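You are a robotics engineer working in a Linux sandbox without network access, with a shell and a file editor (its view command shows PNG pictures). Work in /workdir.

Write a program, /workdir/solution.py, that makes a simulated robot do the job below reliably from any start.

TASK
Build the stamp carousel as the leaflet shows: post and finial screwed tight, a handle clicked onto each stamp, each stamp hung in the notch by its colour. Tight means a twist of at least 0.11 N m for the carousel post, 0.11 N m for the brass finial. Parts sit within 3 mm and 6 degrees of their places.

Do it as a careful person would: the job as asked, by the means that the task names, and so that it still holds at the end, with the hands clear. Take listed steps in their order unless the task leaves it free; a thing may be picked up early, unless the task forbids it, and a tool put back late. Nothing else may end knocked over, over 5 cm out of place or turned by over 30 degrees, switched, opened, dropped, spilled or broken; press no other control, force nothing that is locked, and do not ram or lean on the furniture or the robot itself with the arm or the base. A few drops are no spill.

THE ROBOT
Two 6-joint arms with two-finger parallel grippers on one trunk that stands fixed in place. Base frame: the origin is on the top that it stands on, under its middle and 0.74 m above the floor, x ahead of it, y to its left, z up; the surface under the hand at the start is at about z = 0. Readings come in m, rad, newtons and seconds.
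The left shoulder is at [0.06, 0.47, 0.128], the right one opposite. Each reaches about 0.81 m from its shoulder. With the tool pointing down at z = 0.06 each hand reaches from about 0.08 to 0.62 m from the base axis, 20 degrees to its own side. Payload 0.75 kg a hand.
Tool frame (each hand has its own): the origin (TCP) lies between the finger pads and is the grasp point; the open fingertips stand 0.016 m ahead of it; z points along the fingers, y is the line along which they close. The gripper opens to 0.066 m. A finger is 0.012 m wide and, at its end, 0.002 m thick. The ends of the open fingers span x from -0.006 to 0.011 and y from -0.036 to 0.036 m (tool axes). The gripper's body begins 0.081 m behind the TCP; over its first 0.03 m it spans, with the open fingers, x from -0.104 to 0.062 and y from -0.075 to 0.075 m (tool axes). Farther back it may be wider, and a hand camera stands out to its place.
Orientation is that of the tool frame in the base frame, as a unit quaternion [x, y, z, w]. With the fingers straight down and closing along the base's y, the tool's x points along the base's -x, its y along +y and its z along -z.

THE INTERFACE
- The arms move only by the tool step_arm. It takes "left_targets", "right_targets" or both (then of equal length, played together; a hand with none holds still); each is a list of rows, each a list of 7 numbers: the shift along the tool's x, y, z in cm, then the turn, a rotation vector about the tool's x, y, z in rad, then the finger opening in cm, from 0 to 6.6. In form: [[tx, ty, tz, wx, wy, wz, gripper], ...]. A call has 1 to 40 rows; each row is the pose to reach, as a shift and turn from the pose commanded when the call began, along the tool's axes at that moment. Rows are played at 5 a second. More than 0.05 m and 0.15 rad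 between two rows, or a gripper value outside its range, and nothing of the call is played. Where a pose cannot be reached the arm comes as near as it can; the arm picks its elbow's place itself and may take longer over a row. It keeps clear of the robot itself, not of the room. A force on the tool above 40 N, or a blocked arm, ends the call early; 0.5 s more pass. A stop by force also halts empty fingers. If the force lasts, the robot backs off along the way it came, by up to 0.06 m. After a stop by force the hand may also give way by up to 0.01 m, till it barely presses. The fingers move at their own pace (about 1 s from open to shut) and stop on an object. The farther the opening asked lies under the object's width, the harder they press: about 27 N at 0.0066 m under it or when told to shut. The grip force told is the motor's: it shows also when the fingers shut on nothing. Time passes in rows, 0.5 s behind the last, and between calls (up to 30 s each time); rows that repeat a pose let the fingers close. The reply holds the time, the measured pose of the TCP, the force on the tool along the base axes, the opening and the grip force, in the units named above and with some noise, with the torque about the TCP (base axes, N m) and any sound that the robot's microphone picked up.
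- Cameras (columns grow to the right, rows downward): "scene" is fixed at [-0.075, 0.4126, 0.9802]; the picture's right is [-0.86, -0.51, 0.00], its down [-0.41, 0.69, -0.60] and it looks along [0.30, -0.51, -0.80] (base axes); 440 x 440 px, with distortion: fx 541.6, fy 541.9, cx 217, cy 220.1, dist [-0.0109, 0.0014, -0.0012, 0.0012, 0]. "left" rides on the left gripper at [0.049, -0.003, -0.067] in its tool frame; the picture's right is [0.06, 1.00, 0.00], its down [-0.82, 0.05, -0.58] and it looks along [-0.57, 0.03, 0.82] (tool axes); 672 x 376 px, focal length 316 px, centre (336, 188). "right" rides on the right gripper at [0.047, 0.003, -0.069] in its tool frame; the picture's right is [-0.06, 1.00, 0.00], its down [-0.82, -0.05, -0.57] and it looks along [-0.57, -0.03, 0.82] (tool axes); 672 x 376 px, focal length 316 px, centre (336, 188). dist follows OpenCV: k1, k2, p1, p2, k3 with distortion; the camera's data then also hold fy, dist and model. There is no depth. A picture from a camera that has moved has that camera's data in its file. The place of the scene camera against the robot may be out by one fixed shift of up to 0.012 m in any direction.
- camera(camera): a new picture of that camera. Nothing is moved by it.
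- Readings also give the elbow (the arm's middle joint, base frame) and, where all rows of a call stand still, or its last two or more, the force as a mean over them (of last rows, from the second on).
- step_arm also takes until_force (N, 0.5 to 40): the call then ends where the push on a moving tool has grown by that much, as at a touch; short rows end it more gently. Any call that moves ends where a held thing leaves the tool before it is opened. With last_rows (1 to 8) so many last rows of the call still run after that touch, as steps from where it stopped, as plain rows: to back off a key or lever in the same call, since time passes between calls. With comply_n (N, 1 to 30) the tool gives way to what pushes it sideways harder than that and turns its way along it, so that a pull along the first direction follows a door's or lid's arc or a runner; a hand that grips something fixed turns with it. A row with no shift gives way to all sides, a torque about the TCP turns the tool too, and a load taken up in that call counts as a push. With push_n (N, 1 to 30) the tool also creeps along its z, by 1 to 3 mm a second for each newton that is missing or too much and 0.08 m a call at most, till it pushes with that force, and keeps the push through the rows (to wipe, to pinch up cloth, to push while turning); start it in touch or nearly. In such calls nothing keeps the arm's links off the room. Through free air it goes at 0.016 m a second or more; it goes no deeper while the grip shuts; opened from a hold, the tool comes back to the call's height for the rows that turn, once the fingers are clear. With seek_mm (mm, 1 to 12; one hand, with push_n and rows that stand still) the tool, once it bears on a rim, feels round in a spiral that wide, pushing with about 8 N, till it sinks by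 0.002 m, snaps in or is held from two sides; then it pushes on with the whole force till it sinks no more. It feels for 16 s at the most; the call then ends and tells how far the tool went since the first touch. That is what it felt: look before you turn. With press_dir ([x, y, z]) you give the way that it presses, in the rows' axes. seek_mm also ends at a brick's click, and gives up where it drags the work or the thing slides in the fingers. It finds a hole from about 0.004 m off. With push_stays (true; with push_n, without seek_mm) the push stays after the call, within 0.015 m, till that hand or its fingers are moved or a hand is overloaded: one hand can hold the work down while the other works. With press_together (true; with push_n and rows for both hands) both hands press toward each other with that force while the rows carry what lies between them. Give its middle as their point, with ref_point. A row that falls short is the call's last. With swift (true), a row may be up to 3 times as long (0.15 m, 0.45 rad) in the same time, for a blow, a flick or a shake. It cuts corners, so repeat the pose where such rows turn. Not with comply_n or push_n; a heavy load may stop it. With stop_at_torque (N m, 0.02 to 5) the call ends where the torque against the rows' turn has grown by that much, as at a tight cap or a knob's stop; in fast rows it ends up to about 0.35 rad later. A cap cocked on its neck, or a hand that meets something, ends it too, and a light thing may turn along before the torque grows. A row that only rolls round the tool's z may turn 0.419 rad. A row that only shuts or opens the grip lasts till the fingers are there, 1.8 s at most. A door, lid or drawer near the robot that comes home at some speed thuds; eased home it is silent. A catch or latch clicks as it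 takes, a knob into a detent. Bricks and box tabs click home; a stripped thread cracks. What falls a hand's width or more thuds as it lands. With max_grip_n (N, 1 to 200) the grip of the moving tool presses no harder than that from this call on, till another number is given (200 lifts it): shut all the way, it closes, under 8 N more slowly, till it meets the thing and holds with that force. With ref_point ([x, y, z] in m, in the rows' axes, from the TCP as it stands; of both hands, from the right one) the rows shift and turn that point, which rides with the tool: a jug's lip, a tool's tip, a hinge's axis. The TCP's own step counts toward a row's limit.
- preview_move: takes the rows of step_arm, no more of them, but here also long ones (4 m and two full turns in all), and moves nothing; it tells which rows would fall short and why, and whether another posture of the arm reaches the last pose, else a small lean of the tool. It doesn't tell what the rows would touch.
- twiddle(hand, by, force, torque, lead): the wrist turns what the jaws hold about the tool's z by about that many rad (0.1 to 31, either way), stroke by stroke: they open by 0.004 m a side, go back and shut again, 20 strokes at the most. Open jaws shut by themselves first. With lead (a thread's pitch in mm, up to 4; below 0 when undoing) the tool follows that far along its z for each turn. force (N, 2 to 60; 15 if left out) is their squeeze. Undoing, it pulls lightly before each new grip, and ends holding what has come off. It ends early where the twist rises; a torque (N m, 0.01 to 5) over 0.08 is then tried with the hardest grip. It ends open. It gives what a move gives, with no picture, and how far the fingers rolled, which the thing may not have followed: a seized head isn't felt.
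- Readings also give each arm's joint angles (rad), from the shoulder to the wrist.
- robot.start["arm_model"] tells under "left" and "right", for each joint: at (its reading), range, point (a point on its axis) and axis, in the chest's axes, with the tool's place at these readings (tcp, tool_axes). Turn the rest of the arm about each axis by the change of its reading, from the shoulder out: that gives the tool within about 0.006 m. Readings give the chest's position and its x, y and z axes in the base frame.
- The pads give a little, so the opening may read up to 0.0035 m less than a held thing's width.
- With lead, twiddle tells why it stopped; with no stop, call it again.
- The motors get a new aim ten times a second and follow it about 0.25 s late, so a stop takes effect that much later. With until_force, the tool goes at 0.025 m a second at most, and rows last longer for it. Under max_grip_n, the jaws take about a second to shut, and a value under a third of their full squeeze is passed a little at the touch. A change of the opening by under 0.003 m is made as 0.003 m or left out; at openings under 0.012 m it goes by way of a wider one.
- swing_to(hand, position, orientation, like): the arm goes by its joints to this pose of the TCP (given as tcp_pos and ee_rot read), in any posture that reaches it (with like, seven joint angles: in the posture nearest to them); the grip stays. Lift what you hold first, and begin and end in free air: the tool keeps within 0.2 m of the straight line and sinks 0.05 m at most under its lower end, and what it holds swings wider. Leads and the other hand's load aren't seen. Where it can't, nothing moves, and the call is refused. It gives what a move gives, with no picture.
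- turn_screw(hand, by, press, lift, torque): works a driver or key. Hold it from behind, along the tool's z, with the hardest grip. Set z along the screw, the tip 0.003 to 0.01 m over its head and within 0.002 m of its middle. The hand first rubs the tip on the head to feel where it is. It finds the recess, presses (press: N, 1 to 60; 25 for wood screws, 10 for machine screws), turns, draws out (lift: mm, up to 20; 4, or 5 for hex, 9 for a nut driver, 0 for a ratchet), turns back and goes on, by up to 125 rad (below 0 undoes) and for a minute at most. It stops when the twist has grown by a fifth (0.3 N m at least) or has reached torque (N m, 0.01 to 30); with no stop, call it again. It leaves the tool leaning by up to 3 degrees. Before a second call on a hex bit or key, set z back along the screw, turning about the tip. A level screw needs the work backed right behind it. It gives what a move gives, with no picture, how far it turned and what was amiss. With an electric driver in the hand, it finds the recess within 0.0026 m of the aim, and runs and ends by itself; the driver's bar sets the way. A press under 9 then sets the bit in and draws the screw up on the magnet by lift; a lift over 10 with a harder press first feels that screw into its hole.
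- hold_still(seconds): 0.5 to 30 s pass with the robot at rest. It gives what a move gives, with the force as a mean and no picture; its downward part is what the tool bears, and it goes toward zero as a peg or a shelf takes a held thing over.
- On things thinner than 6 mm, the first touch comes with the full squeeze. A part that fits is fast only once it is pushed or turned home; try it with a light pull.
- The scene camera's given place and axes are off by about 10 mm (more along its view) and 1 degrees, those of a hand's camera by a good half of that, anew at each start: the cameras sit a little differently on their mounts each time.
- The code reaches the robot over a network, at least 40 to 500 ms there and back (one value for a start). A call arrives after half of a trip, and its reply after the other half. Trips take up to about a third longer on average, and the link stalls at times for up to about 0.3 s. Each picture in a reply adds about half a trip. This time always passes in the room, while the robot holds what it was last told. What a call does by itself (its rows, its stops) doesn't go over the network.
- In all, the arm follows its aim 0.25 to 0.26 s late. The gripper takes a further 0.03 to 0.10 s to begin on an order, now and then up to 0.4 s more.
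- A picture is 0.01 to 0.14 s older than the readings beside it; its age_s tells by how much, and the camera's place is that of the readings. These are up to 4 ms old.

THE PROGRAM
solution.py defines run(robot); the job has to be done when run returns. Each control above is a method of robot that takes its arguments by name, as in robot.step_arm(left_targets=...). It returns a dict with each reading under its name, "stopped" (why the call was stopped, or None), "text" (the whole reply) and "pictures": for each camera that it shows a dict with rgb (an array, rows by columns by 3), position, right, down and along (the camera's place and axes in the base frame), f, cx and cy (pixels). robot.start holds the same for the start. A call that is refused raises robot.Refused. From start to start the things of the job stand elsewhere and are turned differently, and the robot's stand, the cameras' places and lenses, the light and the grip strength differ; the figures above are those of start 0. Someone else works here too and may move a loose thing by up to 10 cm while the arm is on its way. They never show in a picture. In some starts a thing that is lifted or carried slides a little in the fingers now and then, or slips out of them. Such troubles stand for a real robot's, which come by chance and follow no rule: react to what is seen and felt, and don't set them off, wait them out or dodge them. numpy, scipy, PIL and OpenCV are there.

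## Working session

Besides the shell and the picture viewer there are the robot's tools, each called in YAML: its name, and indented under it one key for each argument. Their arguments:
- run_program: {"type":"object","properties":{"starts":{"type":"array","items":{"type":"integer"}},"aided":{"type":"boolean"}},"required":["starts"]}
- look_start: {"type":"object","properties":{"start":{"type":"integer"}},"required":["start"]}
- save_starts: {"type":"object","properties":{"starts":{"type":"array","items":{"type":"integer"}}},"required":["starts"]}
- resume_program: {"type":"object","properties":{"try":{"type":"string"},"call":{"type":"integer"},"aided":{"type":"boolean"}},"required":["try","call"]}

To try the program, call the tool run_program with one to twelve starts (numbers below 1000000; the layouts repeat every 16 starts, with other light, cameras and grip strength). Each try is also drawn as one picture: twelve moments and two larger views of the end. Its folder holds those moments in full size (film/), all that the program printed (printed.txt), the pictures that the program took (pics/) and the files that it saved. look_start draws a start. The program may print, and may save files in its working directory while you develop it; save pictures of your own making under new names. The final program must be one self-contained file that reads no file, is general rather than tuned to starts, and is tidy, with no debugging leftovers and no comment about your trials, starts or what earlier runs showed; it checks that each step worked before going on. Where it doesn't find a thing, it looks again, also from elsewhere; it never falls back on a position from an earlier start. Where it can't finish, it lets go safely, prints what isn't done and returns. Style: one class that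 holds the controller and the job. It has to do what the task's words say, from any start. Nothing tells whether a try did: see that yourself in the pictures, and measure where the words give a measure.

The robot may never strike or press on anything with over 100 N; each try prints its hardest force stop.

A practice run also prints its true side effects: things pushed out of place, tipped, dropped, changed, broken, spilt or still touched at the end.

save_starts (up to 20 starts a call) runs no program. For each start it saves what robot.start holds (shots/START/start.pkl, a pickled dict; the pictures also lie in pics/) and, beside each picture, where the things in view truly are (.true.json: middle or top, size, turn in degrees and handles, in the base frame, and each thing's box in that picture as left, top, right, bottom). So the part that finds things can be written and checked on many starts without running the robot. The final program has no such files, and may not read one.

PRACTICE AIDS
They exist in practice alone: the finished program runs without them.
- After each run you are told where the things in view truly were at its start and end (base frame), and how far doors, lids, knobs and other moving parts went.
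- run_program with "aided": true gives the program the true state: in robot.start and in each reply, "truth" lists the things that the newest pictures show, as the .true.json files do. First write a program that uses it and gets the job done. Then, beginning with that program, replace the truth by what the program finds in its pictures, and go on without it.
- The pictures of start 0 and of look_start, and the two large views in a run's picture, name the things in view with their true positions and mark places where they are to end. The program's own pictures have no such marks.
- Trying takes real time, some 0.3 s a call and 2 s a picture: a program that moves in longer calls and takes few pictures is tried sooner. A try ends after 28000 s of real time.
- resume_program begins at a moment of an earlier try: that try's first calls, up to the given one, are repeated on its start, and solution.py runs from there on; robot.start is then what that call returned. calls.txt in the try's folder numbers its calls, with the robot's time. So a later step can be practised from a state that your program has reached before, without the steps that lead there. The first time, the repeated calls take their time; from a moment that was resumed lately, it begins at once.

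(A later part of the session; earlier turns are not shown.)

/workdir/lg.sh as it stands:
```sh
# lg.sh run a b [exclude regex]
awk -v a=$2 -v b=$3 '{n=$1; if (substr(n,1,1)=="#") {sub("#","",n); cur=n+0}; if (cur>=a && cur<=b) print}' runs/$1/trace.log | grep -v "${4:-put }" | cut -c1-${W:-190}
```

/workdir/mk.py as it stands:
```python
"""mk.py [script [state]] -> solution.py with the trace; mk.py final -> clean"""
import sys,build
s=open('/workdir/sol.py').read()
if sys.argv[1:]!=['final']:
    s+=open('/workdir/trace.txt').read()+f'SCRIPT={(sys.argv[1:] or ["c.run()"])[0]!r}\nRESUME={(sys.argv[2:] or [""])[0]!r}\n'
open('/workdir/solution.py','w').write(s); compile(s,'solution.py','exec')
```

run_program:
  starts: [113,114,115,116,117,129,130,131,132,133,128,127]
  aided: true

```text
start 113: the program ran to its end; ended at 1542 s after 944 calls; force stops 0; side effects: none; picture: runs/045_start113/film.png
truly, at the start (base frame, m): carousel foot middle [0.341, -0.211, 0.019], turned -11.0 degrees; carousel wheel middle [0.392, -0.445, 0.012], turned -170.0 degrees; red stamp block middle [0.185, -0.231, 0.015], turned -75.0 degrees; yellow stamp block middle [0.228, 0.069, 0.015], turned 19.0 degrees; green stamp block middle [0.315, 0.077, 0.015], turned 34.0 degrees; blue stamp block middle [0.602, 0.069, 0.015], turned 142.0 degrees; purple stamp block middle [0.203, -0.052, 0.015], turned 68.0 degrees; pink stamp block middle [0.265, -0.103, 0.015], turned 86.0 degrees; carousel post middle [0.254, -0.358, 0.053], turned 59.0 degrees; brass finial middle [0.201, -0.319, 0.014], turned -26.0 degrees; stamp handle middle [0.351, 0.085, 0.012], turned -28.0 degrees; stamp handle middle [0.366, -0.025, 0.012], turned -18.0 degrees; stamp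 handle middle [0.421, -0.105, 0.011], turned -82.0 degrees; stamp handle middle [0.48, 0.06, 0.038], turned 90.0 degrees; stamp handle middle [0.48, 0.005, 0.038], turned 90.0 degrees; stamp handle middle [0.516, -0.076, 0.011], turned -28.0 degrees
truly, at the end (base frame, m): carousel foot middle [0.342, -0.21, 0.019], turned -14.0 degrees; carousel wheel middle [0.342, -0.21, 0.108], turned -132.0 degrees; red stamp block middle [0.298, -0.171, 0.062], turned 7.0 degrees; yellow stamp block middle [0.287, -0.229, 0.062], turned 43.0 degrees; green stamp block middle [0.331, -0.267, 0.062], turned -101.0 degrees; blue stamp block middle [0.384, -0.249, 0.062], turned 149.0 degrees; purple stamp block middle [0.396, -0.193, 0.062], turned -115.0 degrees; pink stamp block middle [0.354, -0.154, 0.062], turned 171.0 degrees; brass finial middle [0.342, -0.21, 0.134], turned 148.0 degrees; stamp handle middle [0.331, -0.267, 0.094], turned -109.0 degrees; stamp handle middle [0.396, -0.193, 0.094], turned 179.0 degrees; stamp handle middle [0.354, -0.154, 0.094], turned 8.0 degrees; stamp handle middle [0.287, -0.229, 0.094], turned -140.0 degrees; stamp handle middle [0.298, -0.171, 0.094], turned 42.0 degrees; stamp handle middle [0.384, -0.249, 0.094], turned 48.0 degrees; iron chase middle [0.332, 0.405, 0.009], turned -90.0 degrees
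#300 Trouble: the handle has slipped out of the hand
#813 Trouble: the pink is not where it was
#943 The carousel is built.
#944 TRUE red r59 t0 z-46 tilt0; yel r58 t1 z-46 tilt0; blu r57 t-1 z-46 tilt0; pur r57 t-1 z-46 tilt0; pin r57 t-0 z-46 tilt0
#944 clock 1541.5 cpu 99 calls 944

start 114: the program ran to its end; ended at 1066 s after 768 calls; force stops 0; side effects: none; picture: runs/045_start114/film.png
truly, at the start (base frame, m): carousel foot middle [0.424, -0.227, 0.019], turned -18.0 degrees; carousel wheel middle [0.386, -0.415, 0.012], turned 172.0 degrees; red stamp block middle [0.536, 0.141, 0.015], turned 84.0 degrees; yellow stamp block middle [0.254, -0.129, 0.015], turned -54.0 degrees; green stamp block middle [0.192, -0.112, 0.015], turned -99.0 degrees; blue stamp block middle [0.203, -0.023, 0.015], turned -138.0 degrees; purple stamp block middle [0.185, 0.083, 0.015], turned -139.0 degrees; pink stamp block middle [0.351, 0.196, 0.015], turned 58.0 degrees; carousel post middle [0.149, -0.212, 0.053], turned 75.0 degrees; brass finial middle [0.265, -0.336, 0.014], turned 75.0 degrees; stamp handle middle [0.346, 0.126, 0.019], turned 39.0 degrees; stamp handle middle [0.305, 0.053, 0.012], turned 173.0 degrees; stamp handle middle [0.335, -0.055, 0.011], turned -95.0 degrees; stamp handle middle [0.418, 0.105, 0.038], turned 97.0 degrees; stamp handle middle [0.424, 0.05, 0.038], turned 97.0 degrees; stamp handle middle [0.448, -0.091, 0.011], turned -63.0 degrees
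truly, at the end (base frame, m): carousel foot middle [0.424, -0.227, 0.019], turned -3.0 degrees; carousel wheel middle [0.424, -0.227, 0.108], turned -162.0 degrees; red stamp block middle [0.406, -0.172, 0.062], turned 11.0 degrees; yellow stamp block middle [0.367, -0.214, 0.062], turned -104.0 degrees; blue stamp block middle [0.441, -0.281, 0.062], turned -83.0 degrees; pink stamp block middle [0.463, -0.184, 0.062], turned -146.0 degrees; brass finial middle [0.424, -0.227, 0.134], turned -138.0 degrees; stamp handle middle [0.441, -0.281, 0.094], turned -98.0 degrees; stamp handle middle [0.385, -0.27, 0.094], turned -8.0 degrees; stamp handle middle [0.48, -0.238, 0.094], turned -3.0 degrees; stamp handle middle [0.367, -0.214, 0.094], turned 175.0 degrees; stamp handle middle [0.406, -0.172, 0.094], turned 16.0 degrees; stamp handle middle [0.463, -0.184, 0.094], turned 85.0 degrees; iron chase middle [0.332, 0.455, 0.009], turned -90.0 degrees; letter y block middle [0.34, 0.32, 0.012], turned -93.0 degrees; red wedge middle [0.415, 0.32, 0.011], turned -96.0 degrees
#767 The carousel is built.
#768 TRUE red r58 t0 z-46 tilt0; yel r58 t-1 z-46 tilt0; pur r57 t1 z-46 tilt0; pin r58 t-0 z-46 tilt0
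#768 clock 1065.5 cpu 58 calls 768

start 115: the program ran to its end; ended at 1154 s after 799 calls; force stops 0; side effects: none; picture: runs/045_start115/film.png
truly, at the start (base frame, m): carousel foot middle [0.357, -0.179, 0.019], turned -93.0 degrees; carousel wheel middle [0.355, -0.379, 0.012], turned -45.0 degrees; red stamp block middle [0.282, 0.123, 0.015], turned 125.0 degrees; yellow stamp block middle [0.341, 0.059, 0.015], turned 76.0 degrees; green stamp block middle [0.214, 0.065, 0.015], turned 141.0 degrees; blue stamp block middle [0.172, -0.173, 0.015], turned -10.0 degrees; purple stamp block middle [0.231, -0.077, 0.015], turned -168.0 degrees; pink stamp block middle [0.479, -0.154, 0.015], turned 9.0 degrees; carousel post middle [0.181, -0.26, 0.053], turned 66.0 degrees; stamp handle middle [0.423, 0.116, 0.016], turned 1.0 degrees; stamp handle middle [0.428, 0.046, 0.021], turned 84.0 degrees; stamp handle middle [0.412, -0.034, 0.022], turned -42.0 degrees; stamp handle middle [0.485, 0.201, 0.011], turned 120.0 degrees; stamp handle middle [0.506, 0.005, 0.016], turned -55.0 degrees; stamp handle middle [0.518, -0.027, 0.016], turned 19.0 degrees; peg board middle [0.448, 0.023, 0.009], turned -87.0 degrees
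truly, at the end (base frame, m): carousel foot middle [0.354, -0.178, 0.019], turned -88.0 degrees; carousel wheel middle [0.354, -0.178, 0.108], turned -14.0 degrees; red stamp block middle [0.339, -0.234, 0.062], turned 105.0 degrees; blue stamp block middle [0.368, -0.122, 0.062], turned 163.0 degrees; purple stamp block middle [0.312, -0.139, 0.062], turned -141.0 degrees; pink stamp block middle [0.297, -0.195, 0.062], turned -11.0 degrees; brass finial middle [0.354, -0.178, 0.134], turned -147.0 degrees; stamp handle middle [0.395, -0.218, 0.094], turned 148.0 degrees; stamp handle middle [0.368, -0.122, 0.094], turned -111.0 degrees; stamp handle middle [0.339, -0.234, 0.094], turned 111.0 degrees; stamp handle middle [0.409, -0.163, 0.094], turned -160.0 degrees; stamp handle middle [0.312, -0.139, 0.094], turned -120.0 degrees; stamp handle middle [0.297, -0.195, 0.094], turned -53.0 degrees; letter t block middle [0.265, 0.32, 0.012], turned -86.0 degrees; letter y block middle [0.34, 0.32, 0.012], turned -93.0 degrees; letter u block middle [0.265, 0.255, 0.012], turned -88.0 degrees
#798 The carousel is built.
#799 TRUE yel r57 t-0 z-46 tilt0; gre r57 t-1 z-46 tilt0; blu r58 t-0 z-46 tilt0; pur r57 t1 z-46 tilt0; pin r59 t1 z-46 tilt0
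#799 clock 1153.6 cpu 89 calls 799

start 116: the program ran to its end; ended at 1023 s after 821 calls; force stops 0; side effects: none; picture: runs/045_start116/film.png
truly, at the start (base frame, m): carousel foot middle [0.24, -0.161, 0.019], turned -129.0 degrees; carousel wheel middle [0.374, -0.399, 0.012], turned 97.0 degrees; red stamp block middle [0.178, 0.119, 0.015], turned -166.0 degrees; yellow stamp block middle [0.558, 0.162, 0.015], turned 166.0 degrees; green stamp block middle [0.279, 0.038, 0.015], turned -120.0 degrees; blue stamp block middle [0.436, -0.231, 0.015], turned 88.0 degrees; purple stamp block middle [0.195, -0.029, 0.015], turned 157.0 degrees; pink stamp block middle [0.27, 0.173, 0.015], turned -80.0 degrees; brass finial middle [0.184, -0.363, 0.014], turned 149.0 degrees; stamp handle middle [0.342, 0.13, 0.011], turned 109.0 degrees; stamp handle middle [0.391, 0.061, 0.038], turned 82.0 degrees; stamp handle middle [0.315, -0.028, 0.011], turned 60.0 degrees; stamp handle middle [0.447, 0.104, 0.021], turned 127.0 degrees; stamp handle middle [0.46, 0.044, 0.022], turned 19.0 degrees; stamp handle middle [0.474, -0.108, 0.011], turned -42.0 degrees; peg board middle [0.42, 0.057, 0.009], turned -98.0 degrees
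truly, at the end (base frame, m): carousel foot middle [0.239, -0.16, 0.019], turned -131.0 degrees; carousel wheel middle [0.239, -0.16, 0.108], turned 141.0 degrees; red stamp block middle [0.275, -0.116, 0.062], turned -126.0 degrees; green stamp block middle [0.182, -0.151, 0.062], turned -37.0 degrees; blue stamp block middle [0.202, -0.205, 0.062], turned -42.0 degrees; purple stamp block middle [0.259, -0.214, 0.062], turned 137.0 degrees; pink stamp block middle [0.296, -0.169, 0.062], turned 80.0 degrees; carousel post middle [0.239, -0.16, 0.079], turned 93.0 degrees; brass finial middle [0.239, -0.16, 0.134], turned -38.0 degrees; stamp handle middle [0.296, -0.169, 0.094], turned -159.0 degrees; stamp handle middle [0.275, -0.116, 0.094], turned -22.0 degrees; stamp handle middle [0.202, -0.205, 0.094], turned -135.0 degrees; stamp handle middle [0.182, -0.151, 0.094], turned 153.0 degrees; stamp handle middle [0.219, -0.106, 0.094], turned 93.0 degrees; stamp handle middle [0.259, -0.214, 0.094], turned -73.0 degrees; iron chase middle [0.332, 0.455, 0.009], turned -90.0 degrees
#615 Trouble: the right arm cannot reach along a line
#820 The carousel is built.
#821 TRUE red r57 t-0 z-46 tilt0; gre r58 t0 z-46 tilt0; blu r58 t-0 z-46 tilt0; pur r58 t-1 z-46 tilt0; pin r58 t0 z-46 tilt0
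#821 clock 1023.1 cpu 72 calls 821

start 117: the program ran to its end; ended at 1025 s after 823 calls; force stops 0; side effects: none; picture: runs/045_start117/film.png
truly, at the start (base frame, m): carousel foot middle [0.372, -0.138, 0.019], turned 5.0 degrees; carousel wheel middle [0.364, -0.301, 0.012], turned -84.0 degrees; red stamp block middle [0.564, 0.164, 0.015], turned -110.0 degrees; yellow stamp block middle [0.134, 0.093, 0.015], turned -128.0 degrees; green stamp block middle [0.289, 0.141, 0.015], turned 129.0 degrees; blue stamp block middle [0.288, 0.027, 0.015], turned 13.0 degrees; purple stamp block middle [0.487, -0.153, 0.015], turned 56.0 degrees; pink stamp block middle [0.212, -0.113, 0.015], turned -23.0 degrees; carousel post middle [0.176, -0.261, 0.053], turned 83.0 degrees; brass finial middle [0.219, -0.338, 0.014], turned -141.0 degrees; stamp handle middle [0.383, 0.202, 0.011], turned -169.0 degrees; stamp handle middle [0.388, 0.061, 0.019], turned 125.0 degrees; stamp handle middle [0.365, -0.027, 0.012], turned -120.0 degrees; stamp handle middle [0.494, 0.106, 0.022], turned 56.0 degrees; stamp handle middle [0.48, 0.055, 0.038], turned 90.0 degrees; stamp handle middle [0.48, 0.0, 0.038], turned 90.0 degrees
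truly, at the end (base frame, m): carousel foot middle [0.372, -0.137, 0.019], turned 4.0 degrees; carousel wheel middle [0.372, -0.137, 0.108], turned -67.0 degrees; red stamp block middle [0.32, -0.16, 0.062], turned 30.0 degrees; yellow stamp block middle [0.365, -0.194, 0.062], turned 31.0 degrees; pink stamp block middle [0.327, -0.102, 0.062], turned -148.0 degrees; carousel post middle [0.372, -0.137, 0.079], turned 180.0 degrees; brass finial middle [0.372, -0.137, 0.134], turned 21.0 degrees; stamp handle middle [0.425, -0.115, 0.094], turned 149.0 degrees; stamp handle middle [0.327, -0.102, 0.094], turned 134.0 degrees; stamp handle middle [0.32, -0.16, 0.094], turned -28.0 degrees; stamp handle middle [0.379, -0.08, 0.094], turned -70.0 degrees; stamp handle middle [0.419, -0.172, 0.094], turned 21.0 degrees; stamp handle middle [0.365, -0.194, 0.094], turned 154.0 degrees; iron chase middle [0.332, 0.455, 0.009], turned -90.0 degrees; letter t block middle [0.265, 0.32, 0.012], turned -86.0 degrees; letter y block middle [0.34, 0.32, 0.012], turned -93.0 degrees
#532 Trouble: the handle is not where it was
#822 The carousel is built.
#823 TRUE red r57 t1 z-46 tilt0; yel r57 t-0 z-46 tilt0; gre r59 t0 z-46 tilt0; pin r57 t-1 z-46 tilt0
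#823 clock 1025.1 cpu 69 calls 823

start 129: the program ran to its end; ended at 1195 s after 859 calls; force stops 0; side effects: none; picture: runs/045_start129/film.png
truly, at the start (base frame, m): carousel foot middle [0.341, -0.211, 0.019], turned -11.0 degrees; carousel wheel middle [0.392, -0.445, 0.012], turned -170.0 degrees; red stamp block middle [0.185, -0.231, 0.015], turned -75.0 degrees; yellow stamp block middle [0.228, 0.069, 0.015], turned 19.0 degrees; green stamp block middle [0.315, 0.077, 0.015], turned 34.0 degrees; blue stamp block middle [0.602, 0.069, 0.015], turned 142.0 degrees; purple stamp block middle [0.203, -0.052, 0.015], turned 68.0 degrees; pink stamp block middle [0.265, -0.103, 0.015], turned 86.0 degrees; carousel post middle [0.254, -0.358, 0.053], turned 59.0 degrees; brass finial middle [0.201, -0.319, 0.014], turned -26.0 degrees; stamp handle middle [0.351, 0.085, 0.012], turned -28.0 degrees; stamp handle middle [0.366, -0.025, 0.012], turned -18.0 degrees; stamp handle middle [0.421, -0.105, 0.011], turned -82.0 degrees; stamp handle middle [0.48, 0.06, 0.038], turned 90.0 degrees; stamp handle middle [0.48, 0.005, 0.038], turned 90.0 degrees; stamp handle middle [0.516, -0.076, 0.011], turned -28.0 degrees
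truly, at the end (base frame, m): carousel foot middle [0.345, -0.211, 0.019], turned -8.0 degrees; carousel wheel middle [0.345, -0.211, 0.108], turned -125.0 degrees; red stamp block middle [0.298, -0.178, 0.062], turned 178.0 degrees; yellow stamp block middle [0.291, -0.235, 0.062], turned 41.0 degrees; green stamp block middle [0.339, -0.268, 0.062], turned -96.0 degrees; blue stamp block middle [0.391, -0.245, 0.062], turned 165.0 degrees; purple stamp block middle [0.397, -0.187, 0.062], turned -80.0 degrees; pink stamp block middle [0.35, -0.154, 0.062], turned -74.0 degrees; carousel post middle [0.345, -0.211, 0.079], turned 71.0 degrees; brass finial middle [0.345, -0.211, 0.134], turned 137.0 degrees; stamp handle middle [0.339, -0.268, 0.094], turned -90.0 degrees; stamp handle middle [0.397, -0.187, 0.094], turned -147.0 degrees; stamp handle middle [0.35, -0.154, 0.094], turned -80.0 degrees; stamp handle middle [0.291, -0.235, 0.094], turned -137.0 degrees; stamp handle middle [0.298, -0.178, 0.094], turned -142.0 degrees; stamp handle middle [0.391, -0.245, 0.094], turned 70.0 degrees
#858 The carousel is built.
#859 TRUE red r57 t-0 z-46 tilt0; yel r59 t-1 z-46 tilt0; gre r57 t-1 z-46 tilt0; blu r57 t-1 z-46 tilt0; pur r57 t-0 z-46 tilt0; pin r57 t-0 z-46 tilt0
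#859 clock 1195.1 cpu 88 calls 859

start 130: the program ran to its end; ended at 1165 s after 760 calls; force stops 0; side effects: none; picture: runs/045_start130/film.png
truly, at the start (base frame, m): carousel foot middle [0.424, -0.227, 0.019], turned -18.0 degrees; carousel wheel middle [0.386, -0.415, 0.012], turned 172.0 degrees; red stamp block middle [0.536, 0.141, 0.015], turned 84.0 degrees; yellow stamp block middle [0.254, -0.129, 0.015], turned -54.0 degrees; green stamp block middle [0.192, -0.112, 0.015], turned -99.0 degrees; blue stamp block middle [0.203, -0.023, 0.015], turned -138.0 degrees; purple stamp block middle [0.185, 0.083, 0.015], turned -139.0 degrees; pink stamp block middle [0.351, 0.196, 0.015], turned 58.0 degrees; carousel post middle [0.149, -0.212, 0.053], turned 75.0 degrees; stamp handle middle [0.346, 0.126, 0.019], turned 39.0 degrees; stamp handle middle [0.305, 0.053, 0.012], turned 173.0 degrees; stamp handle middle [0.335, -0.055, 0.011], turned -95.0 degrees; stamp handle middle [0.418, 0.105, 0.038], turned 97.0 degrees; stamp handle middle [0.424, 0.05, 0.038], turned 97.0 degrees; stamp handle middle [0.448, -0.091, 0.011], turned -63.0 degrees; peg board middle [0.394, 0.047, 0.009], turned -83.0 degrees
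truly, at the end (base frame, m): carousel foot middle [0.418, -0.225, 0.019], turned -23.0 degrees; carousel wheel middle [0.418, -0.225, 0.108], turned -169.0 degrees; yellow stamp block middle [0.363, -0.207, 0.062], turned -111.0 degrees; green stamp block middle [0.375, -0.264, 0.062], turned 18.0 degrees; blue stamp block middle [0.428, -0.282, 0.062], turned -94.0 degrees; pink stamp block middle [0.461, -0.188, 0.062], turned -154.0 degrees; brass finial middle [0.418, -0.225, 0.134], turned -129.0 degrees; stamp handle middle [0.428, -0.282, 0.094], turned 88.0 degrees; stamp handle middle [0.375, -0.264, 0.094], turned -10.0 degrees; stamp handle middle [0.472, -0.243, 0.094], turned -11.0 degrees; stamp handle middle [0.363, -0.207, 0.094], turned -174.0 degrees; stamp handle middle [0.406, -0.168, 0.094], turned -14.0 degrees; stamp handle middle [0.461, -0.188, 0.094], turned 75.0 degrees; iron chase middle [0.332, 0.455, 0.009], turned -90.0 degrees; letter t block middle [0.265, 0.32, 0.012], turned -86.0 degrees; letter y block middle [0.34, 0.32, 0.012], turned -93.0 degrees
#759 The carousel is built.
#760 TRUE yel r58 t1 z-46 tilt0; gre r58 t1 z-46 tilt0; pur r57 t1 z-46 tilt0; pin r57 t-0 z-46 tilt0
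#760 clock 1164.0 cpu 58 calls 760

start 131: the program ran to its end; ended at 1140 s after 835 calls; force stops 0; side effects: none; picture: runs/045_start131/film.png
truly, at the start (base frame, m): carousel foot middle [0.357, -0.179, 0.019], turned -93.0 degrees; carousel wheel middle [0.355, -0.38, 0.012], turned -45.0 degrees; red stamp block middle [0.282, 0.123, 0.015], turned 125.0 degrees; yellow stamp block middle [0.341, 0.059, 0.015], turned 76.0 degrees; green stamp block middle [0.214, 0.065, 0.015], turned 141.0 degrees; blue stamp block middle [0.172, -0.173, 0.015], turned -10.0 degrees; purple stamp block middle [0.231, -0.077, 0.015], turned -168.0 degrees; pink stamp block middle [0.479, -0.154, 0.015], turned 9.0 degrees; carousel post middle [0.181, -0.26, 0.053], turned 66.0 degrees; stamp handle middle [0.423, 0.116, 0.016], turned 1.0 degrees; stamp handle middle [0.428, 0.045, 0.021], turned 84.0 degrees; stamp handle middle [0.412, -0.035, 0.022], turned -42.0 degrees; stamp handle middle [0.485, 0.201, 0.011], turned 120.0 degrees; stamp handle middle [0.506, 0.005, 0.016], turned -55.0 degrees; stamp handle middle [0.518, -0.027, 0.016], turned 19.0 degrees; peg board middle [0.448, 0.023, 0.009], turned -87.0 degrees
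truly, at the end (base frame, m): carousel foot middle [0.356, -0.18, 0.019], turned -94.0 degrees; carousel wheel middle [0.355, -0.18, 0.108], turned -16.0 degrees; red stamp block middle [0.34, -0.235, 0.062], turned 76.0 degrees; yellow stamp block middle [0.395, -0.222, 0.062], turned 114.0 degrees; blue stamp block middle [0.371, -0.124, 0.062], turned 170.0 degrees; purple stamp block middle [0.315, -0.139, 0.062], turned -68.0 degrees; pink stamp block middle [0.299, -0.194, 0.062], turned -98.0 degrees; carousel post middle [0.356, -0.18, 0.079], turned 45.0 degrees; brass finial middle [0.356, -0.18, 0.134], turned -158.0 degrees; stamp handle middle [0.395, -0.222, 0.094], turned 145.0 degrees; stamp handle middle [0.371, -0.124, 0.094], turned -102.0 degrees; stamp handle middle [0.34, -0.235, 0.094], turned 86.0 degrees; stamp handle middle [0.411, -0.165, 0.094], turned -158.0 degrees; stamp handle middle [0.315, -0.139, 0.094], turned 151.0 degrees; stamp handle middle [0.299, -0.194, 0.094], turned 147.0 degrees; iron chase middle [0.332, 0.455, 0.009], turned -90.0 degrees
#702 Trouble: the handle is not where it was
#834 The carousel is built.
#835 TRUE red r57 t1 z-46 tilt0; yel r58 t-0 z-46 tilt0; gre r58 t1 z-46 tilt0; blu r58 t0 z-46 tilt0; pur r57 t0 z-46 tilt0; pin r58 t0 z-46 tilt0
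#835 clock 1139.6 cpu 101 calls 835

start 132: the program ran to its end; ended at 1055 s after 754 calls; force stops 0; side effects: none; picture: runs/045_start132/film.png
truly, at the start (base frame, m): carousel foot middle [0.24, -0.161, 0.019], turned -129.0 degrees; carousel wheel middle [0.374, -0.399, 0.012], turned 97.0 degrees; red stamp block middle [0.178, 0.119, 0.015], turned -166.0 degrees; yellow stamp block middle [0.558, 0.162, 0.015], turned 166.0 degrees; green stamp block middle [0.279, 0.038, 0.015], turned -120.0 degrees; blue stamp block middle [0.436, -0.231, 0.015], turned 88.0 degrees; purple stamp block middle [0.195, -0.029, 0.015], turned 157.0 degrees; pink stamp block middle [0.27, 0.173, 0.015], turned -80.0 degrees; carousel post middle [0.245, -0.302, 0.053], turned 85.0 degrees; stamp handle middle [0.342, 0.13, 0.011], turned 109.0 degrees; stamp handle middle [0.391, 0.061, 0.038], turned 82.0 degrees; stamp handle middle [0.315, -0.028, 0.011], turned 60.0 degrees; stamp handle middle [0.447, 0.104, 0.021], turned 127.0 degrees; stamp handle middle [0.46, 0.044, 0.022], turned 19.0 degrees; stamp handle middle [0.474, -0.108, 0.011], turned -42.0 degrees; peg board middle [0.42, 0.057, 0.009], turned -98.0 degrees
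truly, at the end (base frame, m): carousel foot middle [0.236, -0.161, 0.019], turned -126.0 degrees; carousel wheel middle [0.237, -0.161, 0.108], turned 145.0 degrees; red stamp block middle [0.269, -0.113, 0.062], turned -140.0 degrees; yellow stamp block middle [0.212, -0.109, 0.062], turned -51.0 degrees; green stamp block middle [0.18, -0.157, 0.062], turned -38.0 degrees; blue stamp block middle [0.204, -0.208, 0.062], turned -33.0 degrees; purple stamp block middle [0.261, -0.213, 0.062], turned -38.0 degrees; pink stamp block middle [0.295, -0.165, 0.062], turned 86.0 degrees; carousel post middle [0.236, -0.161, 0.079], turned 97.0 degrees; brass finial middle [0.236, -0.161, 0.134], turned -42.0 degrees; stamp handle middle [0.295, -0.165, 0.094], turned -172.0 degrees; stamp handle middle [0.269, -0.113, 0.094], turned -25.0 degrees; stamp handle middle [0.204, -0.208, 0.094], turned -127.0 degrees; stamp handle middle [0.18, -0.157, 0.094], turned 68.0 degrees; stamp handle middle [0.212, -0.109, 0.094], turned -83.0 degrees; stamp handle middle [0.261, -0.213, 0.094], turned -91.0 degrees
#753 The carousel is built.
#754 TRUE red r58 t1 z-46 tilt0; yel r58 t1 z-46 tilt0; gre r57 t1 z-46 tilt0; blu r57 t-0 z-46 tilt0; pur r57 t-0 z-46 tilt0; pin r58 t1 z-46 tilt0
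#754 clock 1054.9 cpu 63 calls 754

start 133: the program ran to its end; ended at 1423 s after 945 calls; force stops 0; side effects: none; picture: runs/045_start133/film.png
truly, at the start (base frame, m): carousel foot middle [0.372, -0.138, 0.019], turned 5.0 degrees; carousel wheel middle [0.364, -0.301, 0.012], turned -84.0 degrees; red stamp block middle [0.564, 0.164, 0.015], turned -110.0 degrees; yellow stamp block middle [0.134, 0.093, 0.015], turned -128.0 degrees; green stamp block middle [0.289, 0.141, 0.015], turned 129.0 degrees; blue stamp block middle [0.288, 0.027, 0.015], turned 13.0 degrees; purple stamp block middle [0.487, -0.153, 0.015], turned 56.0 degrees; pink stamp block middle [0.212, -0.113, 0.015], turned -23.0 degrees; carousel post middle [0.176, -0.261, 0.053], turned 83.0 degrees; brass finial middle [0.219, -0.338, 0.014], turned -141.0 degrees; stamp handle middle [0.383, 0.202, 0.011], turned -169.0 degrees; stamp handle middle [0.388, 0.061, 0.019], turned 125.0 degrees; stamp handle middle [0.365, -0.027, 0.012], turned -120.0 degrees; stamp handle middle [0.494, 0.106, 0.022], turned 56.0 degrees; stamp handle middle [0.48, 0.055, 0.038], turned 90.0 degrees; stamp handle middle [0.48, 0.0, 0.038], turned 90.0 degrees
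truly, at the end (base frame, m): carousel foot middle [0.37, -0.136, 0.019], turned 8.0 degrees; carousel wheel middle [0.37, -0.136, 0.108], turned -64.0 degrees; red stamp block middle [0.318, -0.162, 0.062], turned 165.0 degrees; yellow stamp block middle [0.365, -0.193, 0.062], turned -83.0 degrees; pink stamp block middle [0.321, -0.102, 0.062], turned 127.0 degrees; carousel post middle [0.37, -0.136, 0.079], turned -169.0 degrees; brass finial middle [0.37, -0.136, 0.134], turned -124.0 degrees; stamp handle middle [0.422, -0.111, 0.094], turned -151.0 degrees; stamp handle middle [0.417, -0.168, 0.094], turned 85.0 degrees; stamp handle middle [0.374, -0.079, 0.094], turned -117.0 degrees; stamp handle middle [0.321, -0.102, 0.094], turned 179.0 degrees; stamp handle middle [0.365, -0.193, 0.094], turned -5.0 degrees; stamp handle middle [0.318, -0.162, 0.094], turned 97.0 degrees; iron chase middle [0.332, 0.455, 0.009], turned -90.0 degrees; letter t block middle [0.265, 0.32, 0.012], turned -86.0 degrees; letter y block middle [0.34, 0.32, 0.012], turned -93.0 degrees
#138 Trouble: the wheel is not where it was
#693 Trouble: the handle is not where it was
#944 The carousel is built.
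#945 TRUE red r58 t1 z-46 tilt0; yel r57 t-1 z-46 tilt0; gre r57 t-0 z-46 tilt0; pin r60 t-1 z-46 tilt0
#945 clock 1422.0 cpu 86 calls 945

start 128: the program ran to its end; ended at 1306 s after 877 calls; force stops 0; side effects: none; picture: runs/045_start128/film.png
truly, at the start (base frame, m): carousel foot middle [0.264, -0.175, 0.019], turned 45.0 degrees; carousel wheel middle [0.423, -0.415, 0.012], turned 5.0 degrees; red stamp block middle [0.218, -0.015, 0.015], turned 58.0 degrees; yellow stamp block middle [0.277, 0.067, 0.015], turned -104.0 degrees; blue stamp block middle [0.198, 0.078, 0.015], turned -26.0 degrees; purple stamp block middle [0.199, 0.152, 0.015], turned -133.0 degrees; pink stamp block middle [0.455, 0.105, 0.015], turned -94.0 degrees; carousel post middle [0.259, -0.339, 0.053], turned 105.0 degrees; brass finial middle [0.289, -0.423, 0.014], turned -102.0 degrees; stamp handle middle [0.418, 0.02, 0.022], turned 13.0 degrees; stamp handle middle [0.356, 0.0, 0.012], turned 159.0 degrees; stamp handle middle [0.415, -0.115, 0.012], turned -99.0 degrees; stamp handle middle [0.544, 0.075, 0.011], turned 159.0 degrees; stamp handle middle [0.465, -0.011, 0.038], turned 90.0 degrees; stamp handle middle [0.48, -0.158, 0.011], turned -60.0 degrees; peg board middle [0.435, -0.011, 0.009], turned -90.0 degrees
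truly, at the end (base frame, m): carousel foot middle [0.261, -0.174, 0.019], turned 46.0 degrees; carousel wheel middle [0.261, -0.173, 0.108], turned 51.0 degrees; red stamp block middle [0.306, -0.209, 0.062], turned -18.0 degrees; blue stamp block middle [0.216, -0.137, 0.062], turned 74.0 degrees; purple stamp block middle [0.208, -0.194, 0.062], turned 44.0 degrees; pink stamp block middle [0.252, -0.23, 0.062], turned 52.0 degrees; carousel post middle [0.261, -0.174, 0.079], turned 122.0 degrees; brass finial middle [0.261, -0.174, 0.134], turned 101.0 degrees; stamp handle middle [0.316, -0.152, 0.094], turned 145.0 degrees; stamp handle middle [0.216, -0.137, 0.094], turned -171.0 degrees; stamp handle middle [0.208, -0.194, 0.094], turned 46.0 degrees; stamp handle middle [0.252, -0.23, 0.094], turned -77.0 degrees; stamp handle middle [0.306, -0.209, 0.094], turned 32.0 degrees; stamp handle middle [0.271, -0.116, 0.094], turned -156.0 degrees; iron chase middle [0.332, 0.405, 0.009], turned -90.0 degrees; spacing bar middle [0.41, 0.605, 0.007], turned -87.0 degrees
#876 The carousel is built.
#877 TRUE red r58 t0 z-46 tilt0; yel r59 t-0 z-46 tilt0; blu r58 t0 z-46 tilt0; pur r57 t1 z-46 tilt0; pin r58 t0 z-46 tilt0
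#877 clock 1306.0 cpu 95 calls 877

start 127: the program ran to its end; ended at 1415 s after 923 calls; force stops 0; side effects: none; picture: runs/045_start127/film.png
truly, at the start (base frame, m): carousel foot middle [0.105, -0.16, 0.019], turned 177.0 degrees; carousel wheel middle [0.37, -0.342, 0.012], turned -3.0 degrees; red stamp block middle [0.359, -0.184, 0.015], turned -17.0 degrees; yellow stamp block middle [0.55, 0.065, 0.015], turned -146.0 degrees; green stamp block middle [0.238, -0.197, 0.015], turned -65.0 degrees; blue stamp block middle [0.288, 0.141, 0.015], turned 38.0 degrees; purple stamp block middle [0.109, 0.01, 0.015], turned 149.0 degrees; pink stamp block middle [0.262, -0.096, 0.015], turned 4.0 degrees; carousel post middle [0.219, -0.316, 0.053], turned 66.0 degrees; brass finial middle [0.13, -0.367, 0.014], turned -161.0 degrees; stamp handle middle [0.331, 0.108, 0.011], turned -96.0 degrees; stamp handle middle [0.286, 0.005, 0.012], turned -21.0 degrees; stamp handle middle [0.354, -0.103, 0.011], turned 48.0 degrees; stamp handle middle [0.404, 0.114, 0.012], turned 137.0 degrees; stamp handle middle [0.437, 0.048, 0.022], turned 111.0 degrees; stamp handle middle [0.419, -0.109, 0.011], turned -121.0 degrees
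truly, at the end (base frame, m): carousel foot middle [0.204, -0.155, 0.019], turned 172.0 degrees; carousel wheel middle [0.204, -0.155, 0.108], turned 38.0 degrees; red stamp block middle [0.24, -0.2, 0.062], turned -40.0 degrees; yellow stamp block middle [0.261, -0.147, 0.062], turned -11.0 degrees; green stamp block middle [0.225, -0.102, 0.062], turned 82.0 degrees; blue stamp block middle [0.168, -0.108, 0.062], turned 111.0 degrees; purple stamp block middle [0.147, -0.163, 0.062], turned 17.0 degrees; pink stamp block middle [0.183, -0.208, 0.062], turned 132.0 degrees; carousel post middle [0.204, -0.155, 0.079], turned 105.0 degrees; brass finial middle [0.204, -0.155, 0.134], turned -32.0 degrees; stamp handle middle [0.225, -0.102, 0.094], turned -103.0 degrees; stamp handle middle [0.183, -0.208, 0.094], turned -125.0 degrees; stamp handle middle [0.261, -0.147, 0.094], turned -34.0 degrees; stamp handle middle [0.24, -0.2, 0.094], turned 129.0 degrees; stamp handle middle [0.147, -0.163, 0.094], turned 6.0 degrees; stamp handle middle [0.168, -0.108, 0.094], turned 166.0 degrees
#318 Trouble: the red is not where it was
#922 The carousel is built.
#923 TRUE red r58 t1 z-46 tilt0; yel r58 t-0 z-46 tilt0; gre r57 t0 z-46 tilt0; blu r59 t-1 z-46 tilt0; pur r58 t-0 z-46 tilt0; pin r57 t0 z-46 tilt0
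#923 clock 1414.1 cpu 100 calls 923
```

```bash
cd /workdir && export OMP_NUM_THREADS=1 OPENBLAS_NUM_THREADS=1; W=170 bash lg.sh 045_start116 596 617 | tail -14; python3 q18.py 045_start113 045_start117 045_start131 045_start133 045_start127 041_start96 041_start97 041_start93 041_start95 2>&1 | cut -c1-200 | tail -24
```

```text
    #605 t740 check_notches [] -> yaw 50.3 red:1[-0.4  0.8 -0. ]s1.00/0.4 blu:1[-0.8  1.  -0. ]s0.94/0.8 yel:1[-0.4 -1.3 -0. ]s1.00/0.2 gre:1 TRUE red r57 t-1 z-46 tilt1;
#605 t740 add_stamp purple[206.  -28.8  -0.3]
  #605 t740 make_stamp purple[206.  -28.8  -0.3]
    #605 t740 relocate [handle[507.3 -89.9  11.1]a[-80.8 -58.7   4.3],handle[ 324.8  128.5    9.3]a[ 99.1  10.8   7.6]]
      #605 t740 pick R handle[507.3 -89.9  11.1]a[-80.8 -58.7   4.3] lean-66 skew0.35 price1.4 c1.8 open44
        #607 t751 spot  handle[507.4 -90.1  11.2]a[-80.8 -58.9   3.9] -> handle[507.9 -90.9  12.5]a[-81.5 -57.9   0.7]s0.96/1.0
        #609 t754 settle R [ 468.3 -120.9   53.2]  1.5 2 -> [-2.8 -0.2 -1.9]
        #611 t756 settle R [ 468.6 -121.1   20.1]  1.5 3 12.0 -> [-0.6  0.6 -0.8]
        #612 t757 forget handle[   -0.    -0. -1000.]a[-80.8 -58.9   3.9]
      #613 t758 place_held R True
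        #615 t764 measure_hold  -> handle[ 459.9 -228.9   22.3]a[-30.3  -5.   95.2] in hand [ 1.8 -0.1  9.5] w25.0 
Trouble: the right arm cannot reach along a line
#615 t764 free_hands 
  #616 t766 place_held R True
start127 318 red | #316 t506 insert red[ 359.6 -183.1   -0.1]
     3 [([359, -184, 15], 0, -17.0)]
     last seen 48
start96 410 handle | #407 t578 pick L handle[ 444.3    1.9   20.4]a[-80.1  59.7   4.9] lean-59 skew0 price0.0 c1.4 open40
     3 [([418, 20, 22], 86, 13.0), ([465, -11, 38], 0, 90.0)]
     410 [([465, -16, 22], 89, -172.0)]
     last seen 410
start96 447 handle | #445 t652 pick R handle[494.5  17.2  -1.9]a[-68.9 -46.7  55.5] lean45 skew0 price0.0 c2.0 open40
     3 [([465, -11, 38], 0, 90.0)]
     410 [([465, -16, 22], 89, -172.0)]
     last seen 447
start96 485 handle | #483 t718 pick R handle[493.   18.4  -2.8]a[-63.9 -51.2  57.4] lean45 skew0 price0.0 c2.4 open40
     3 [([465, -11, 38], 0, 90.0)]
     410 [([465, -16, 22], 89, -172.0)]
     last seen 485
start97 314 yellow | #312 t477 pick R yellow[229.9  69.1  -0.2] lean15 skew0 price0.0 c0.3 open50
     3 [([228, 69, 15], 0, 19.0)]
     last seen 312
start93 401 green | #398 t577 pick L green[206.8 152.5  -0.1] lean0 skew0 price0.0 c0.1 open50
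     3 [([204, 151, 15], 0, 159.0)]
     last seen 398
start95 152 wheel | #150 t198 pick R wheel[ 374.3 -345.4    0. ] lean0 skew0.0 price0.0 c0.0 open44
     3 [([370, -342, 12], 0, -3.0)]
     last seen 150
```

```bash
cd /workdir && python3 mk.py final && md5sum solution.py solution_042.py && tail -5 solution.py
```

```text
1b0d1eaedea95e40477ea2521a545674  solution.py
1b0d1eaedea95e40477ea2521a545674  solution_042.py
        print('Not done: ' + ', '.join(undone) if undone else 'The carousel is built.')


def run(robot):
    Carousel(robot).run()
```

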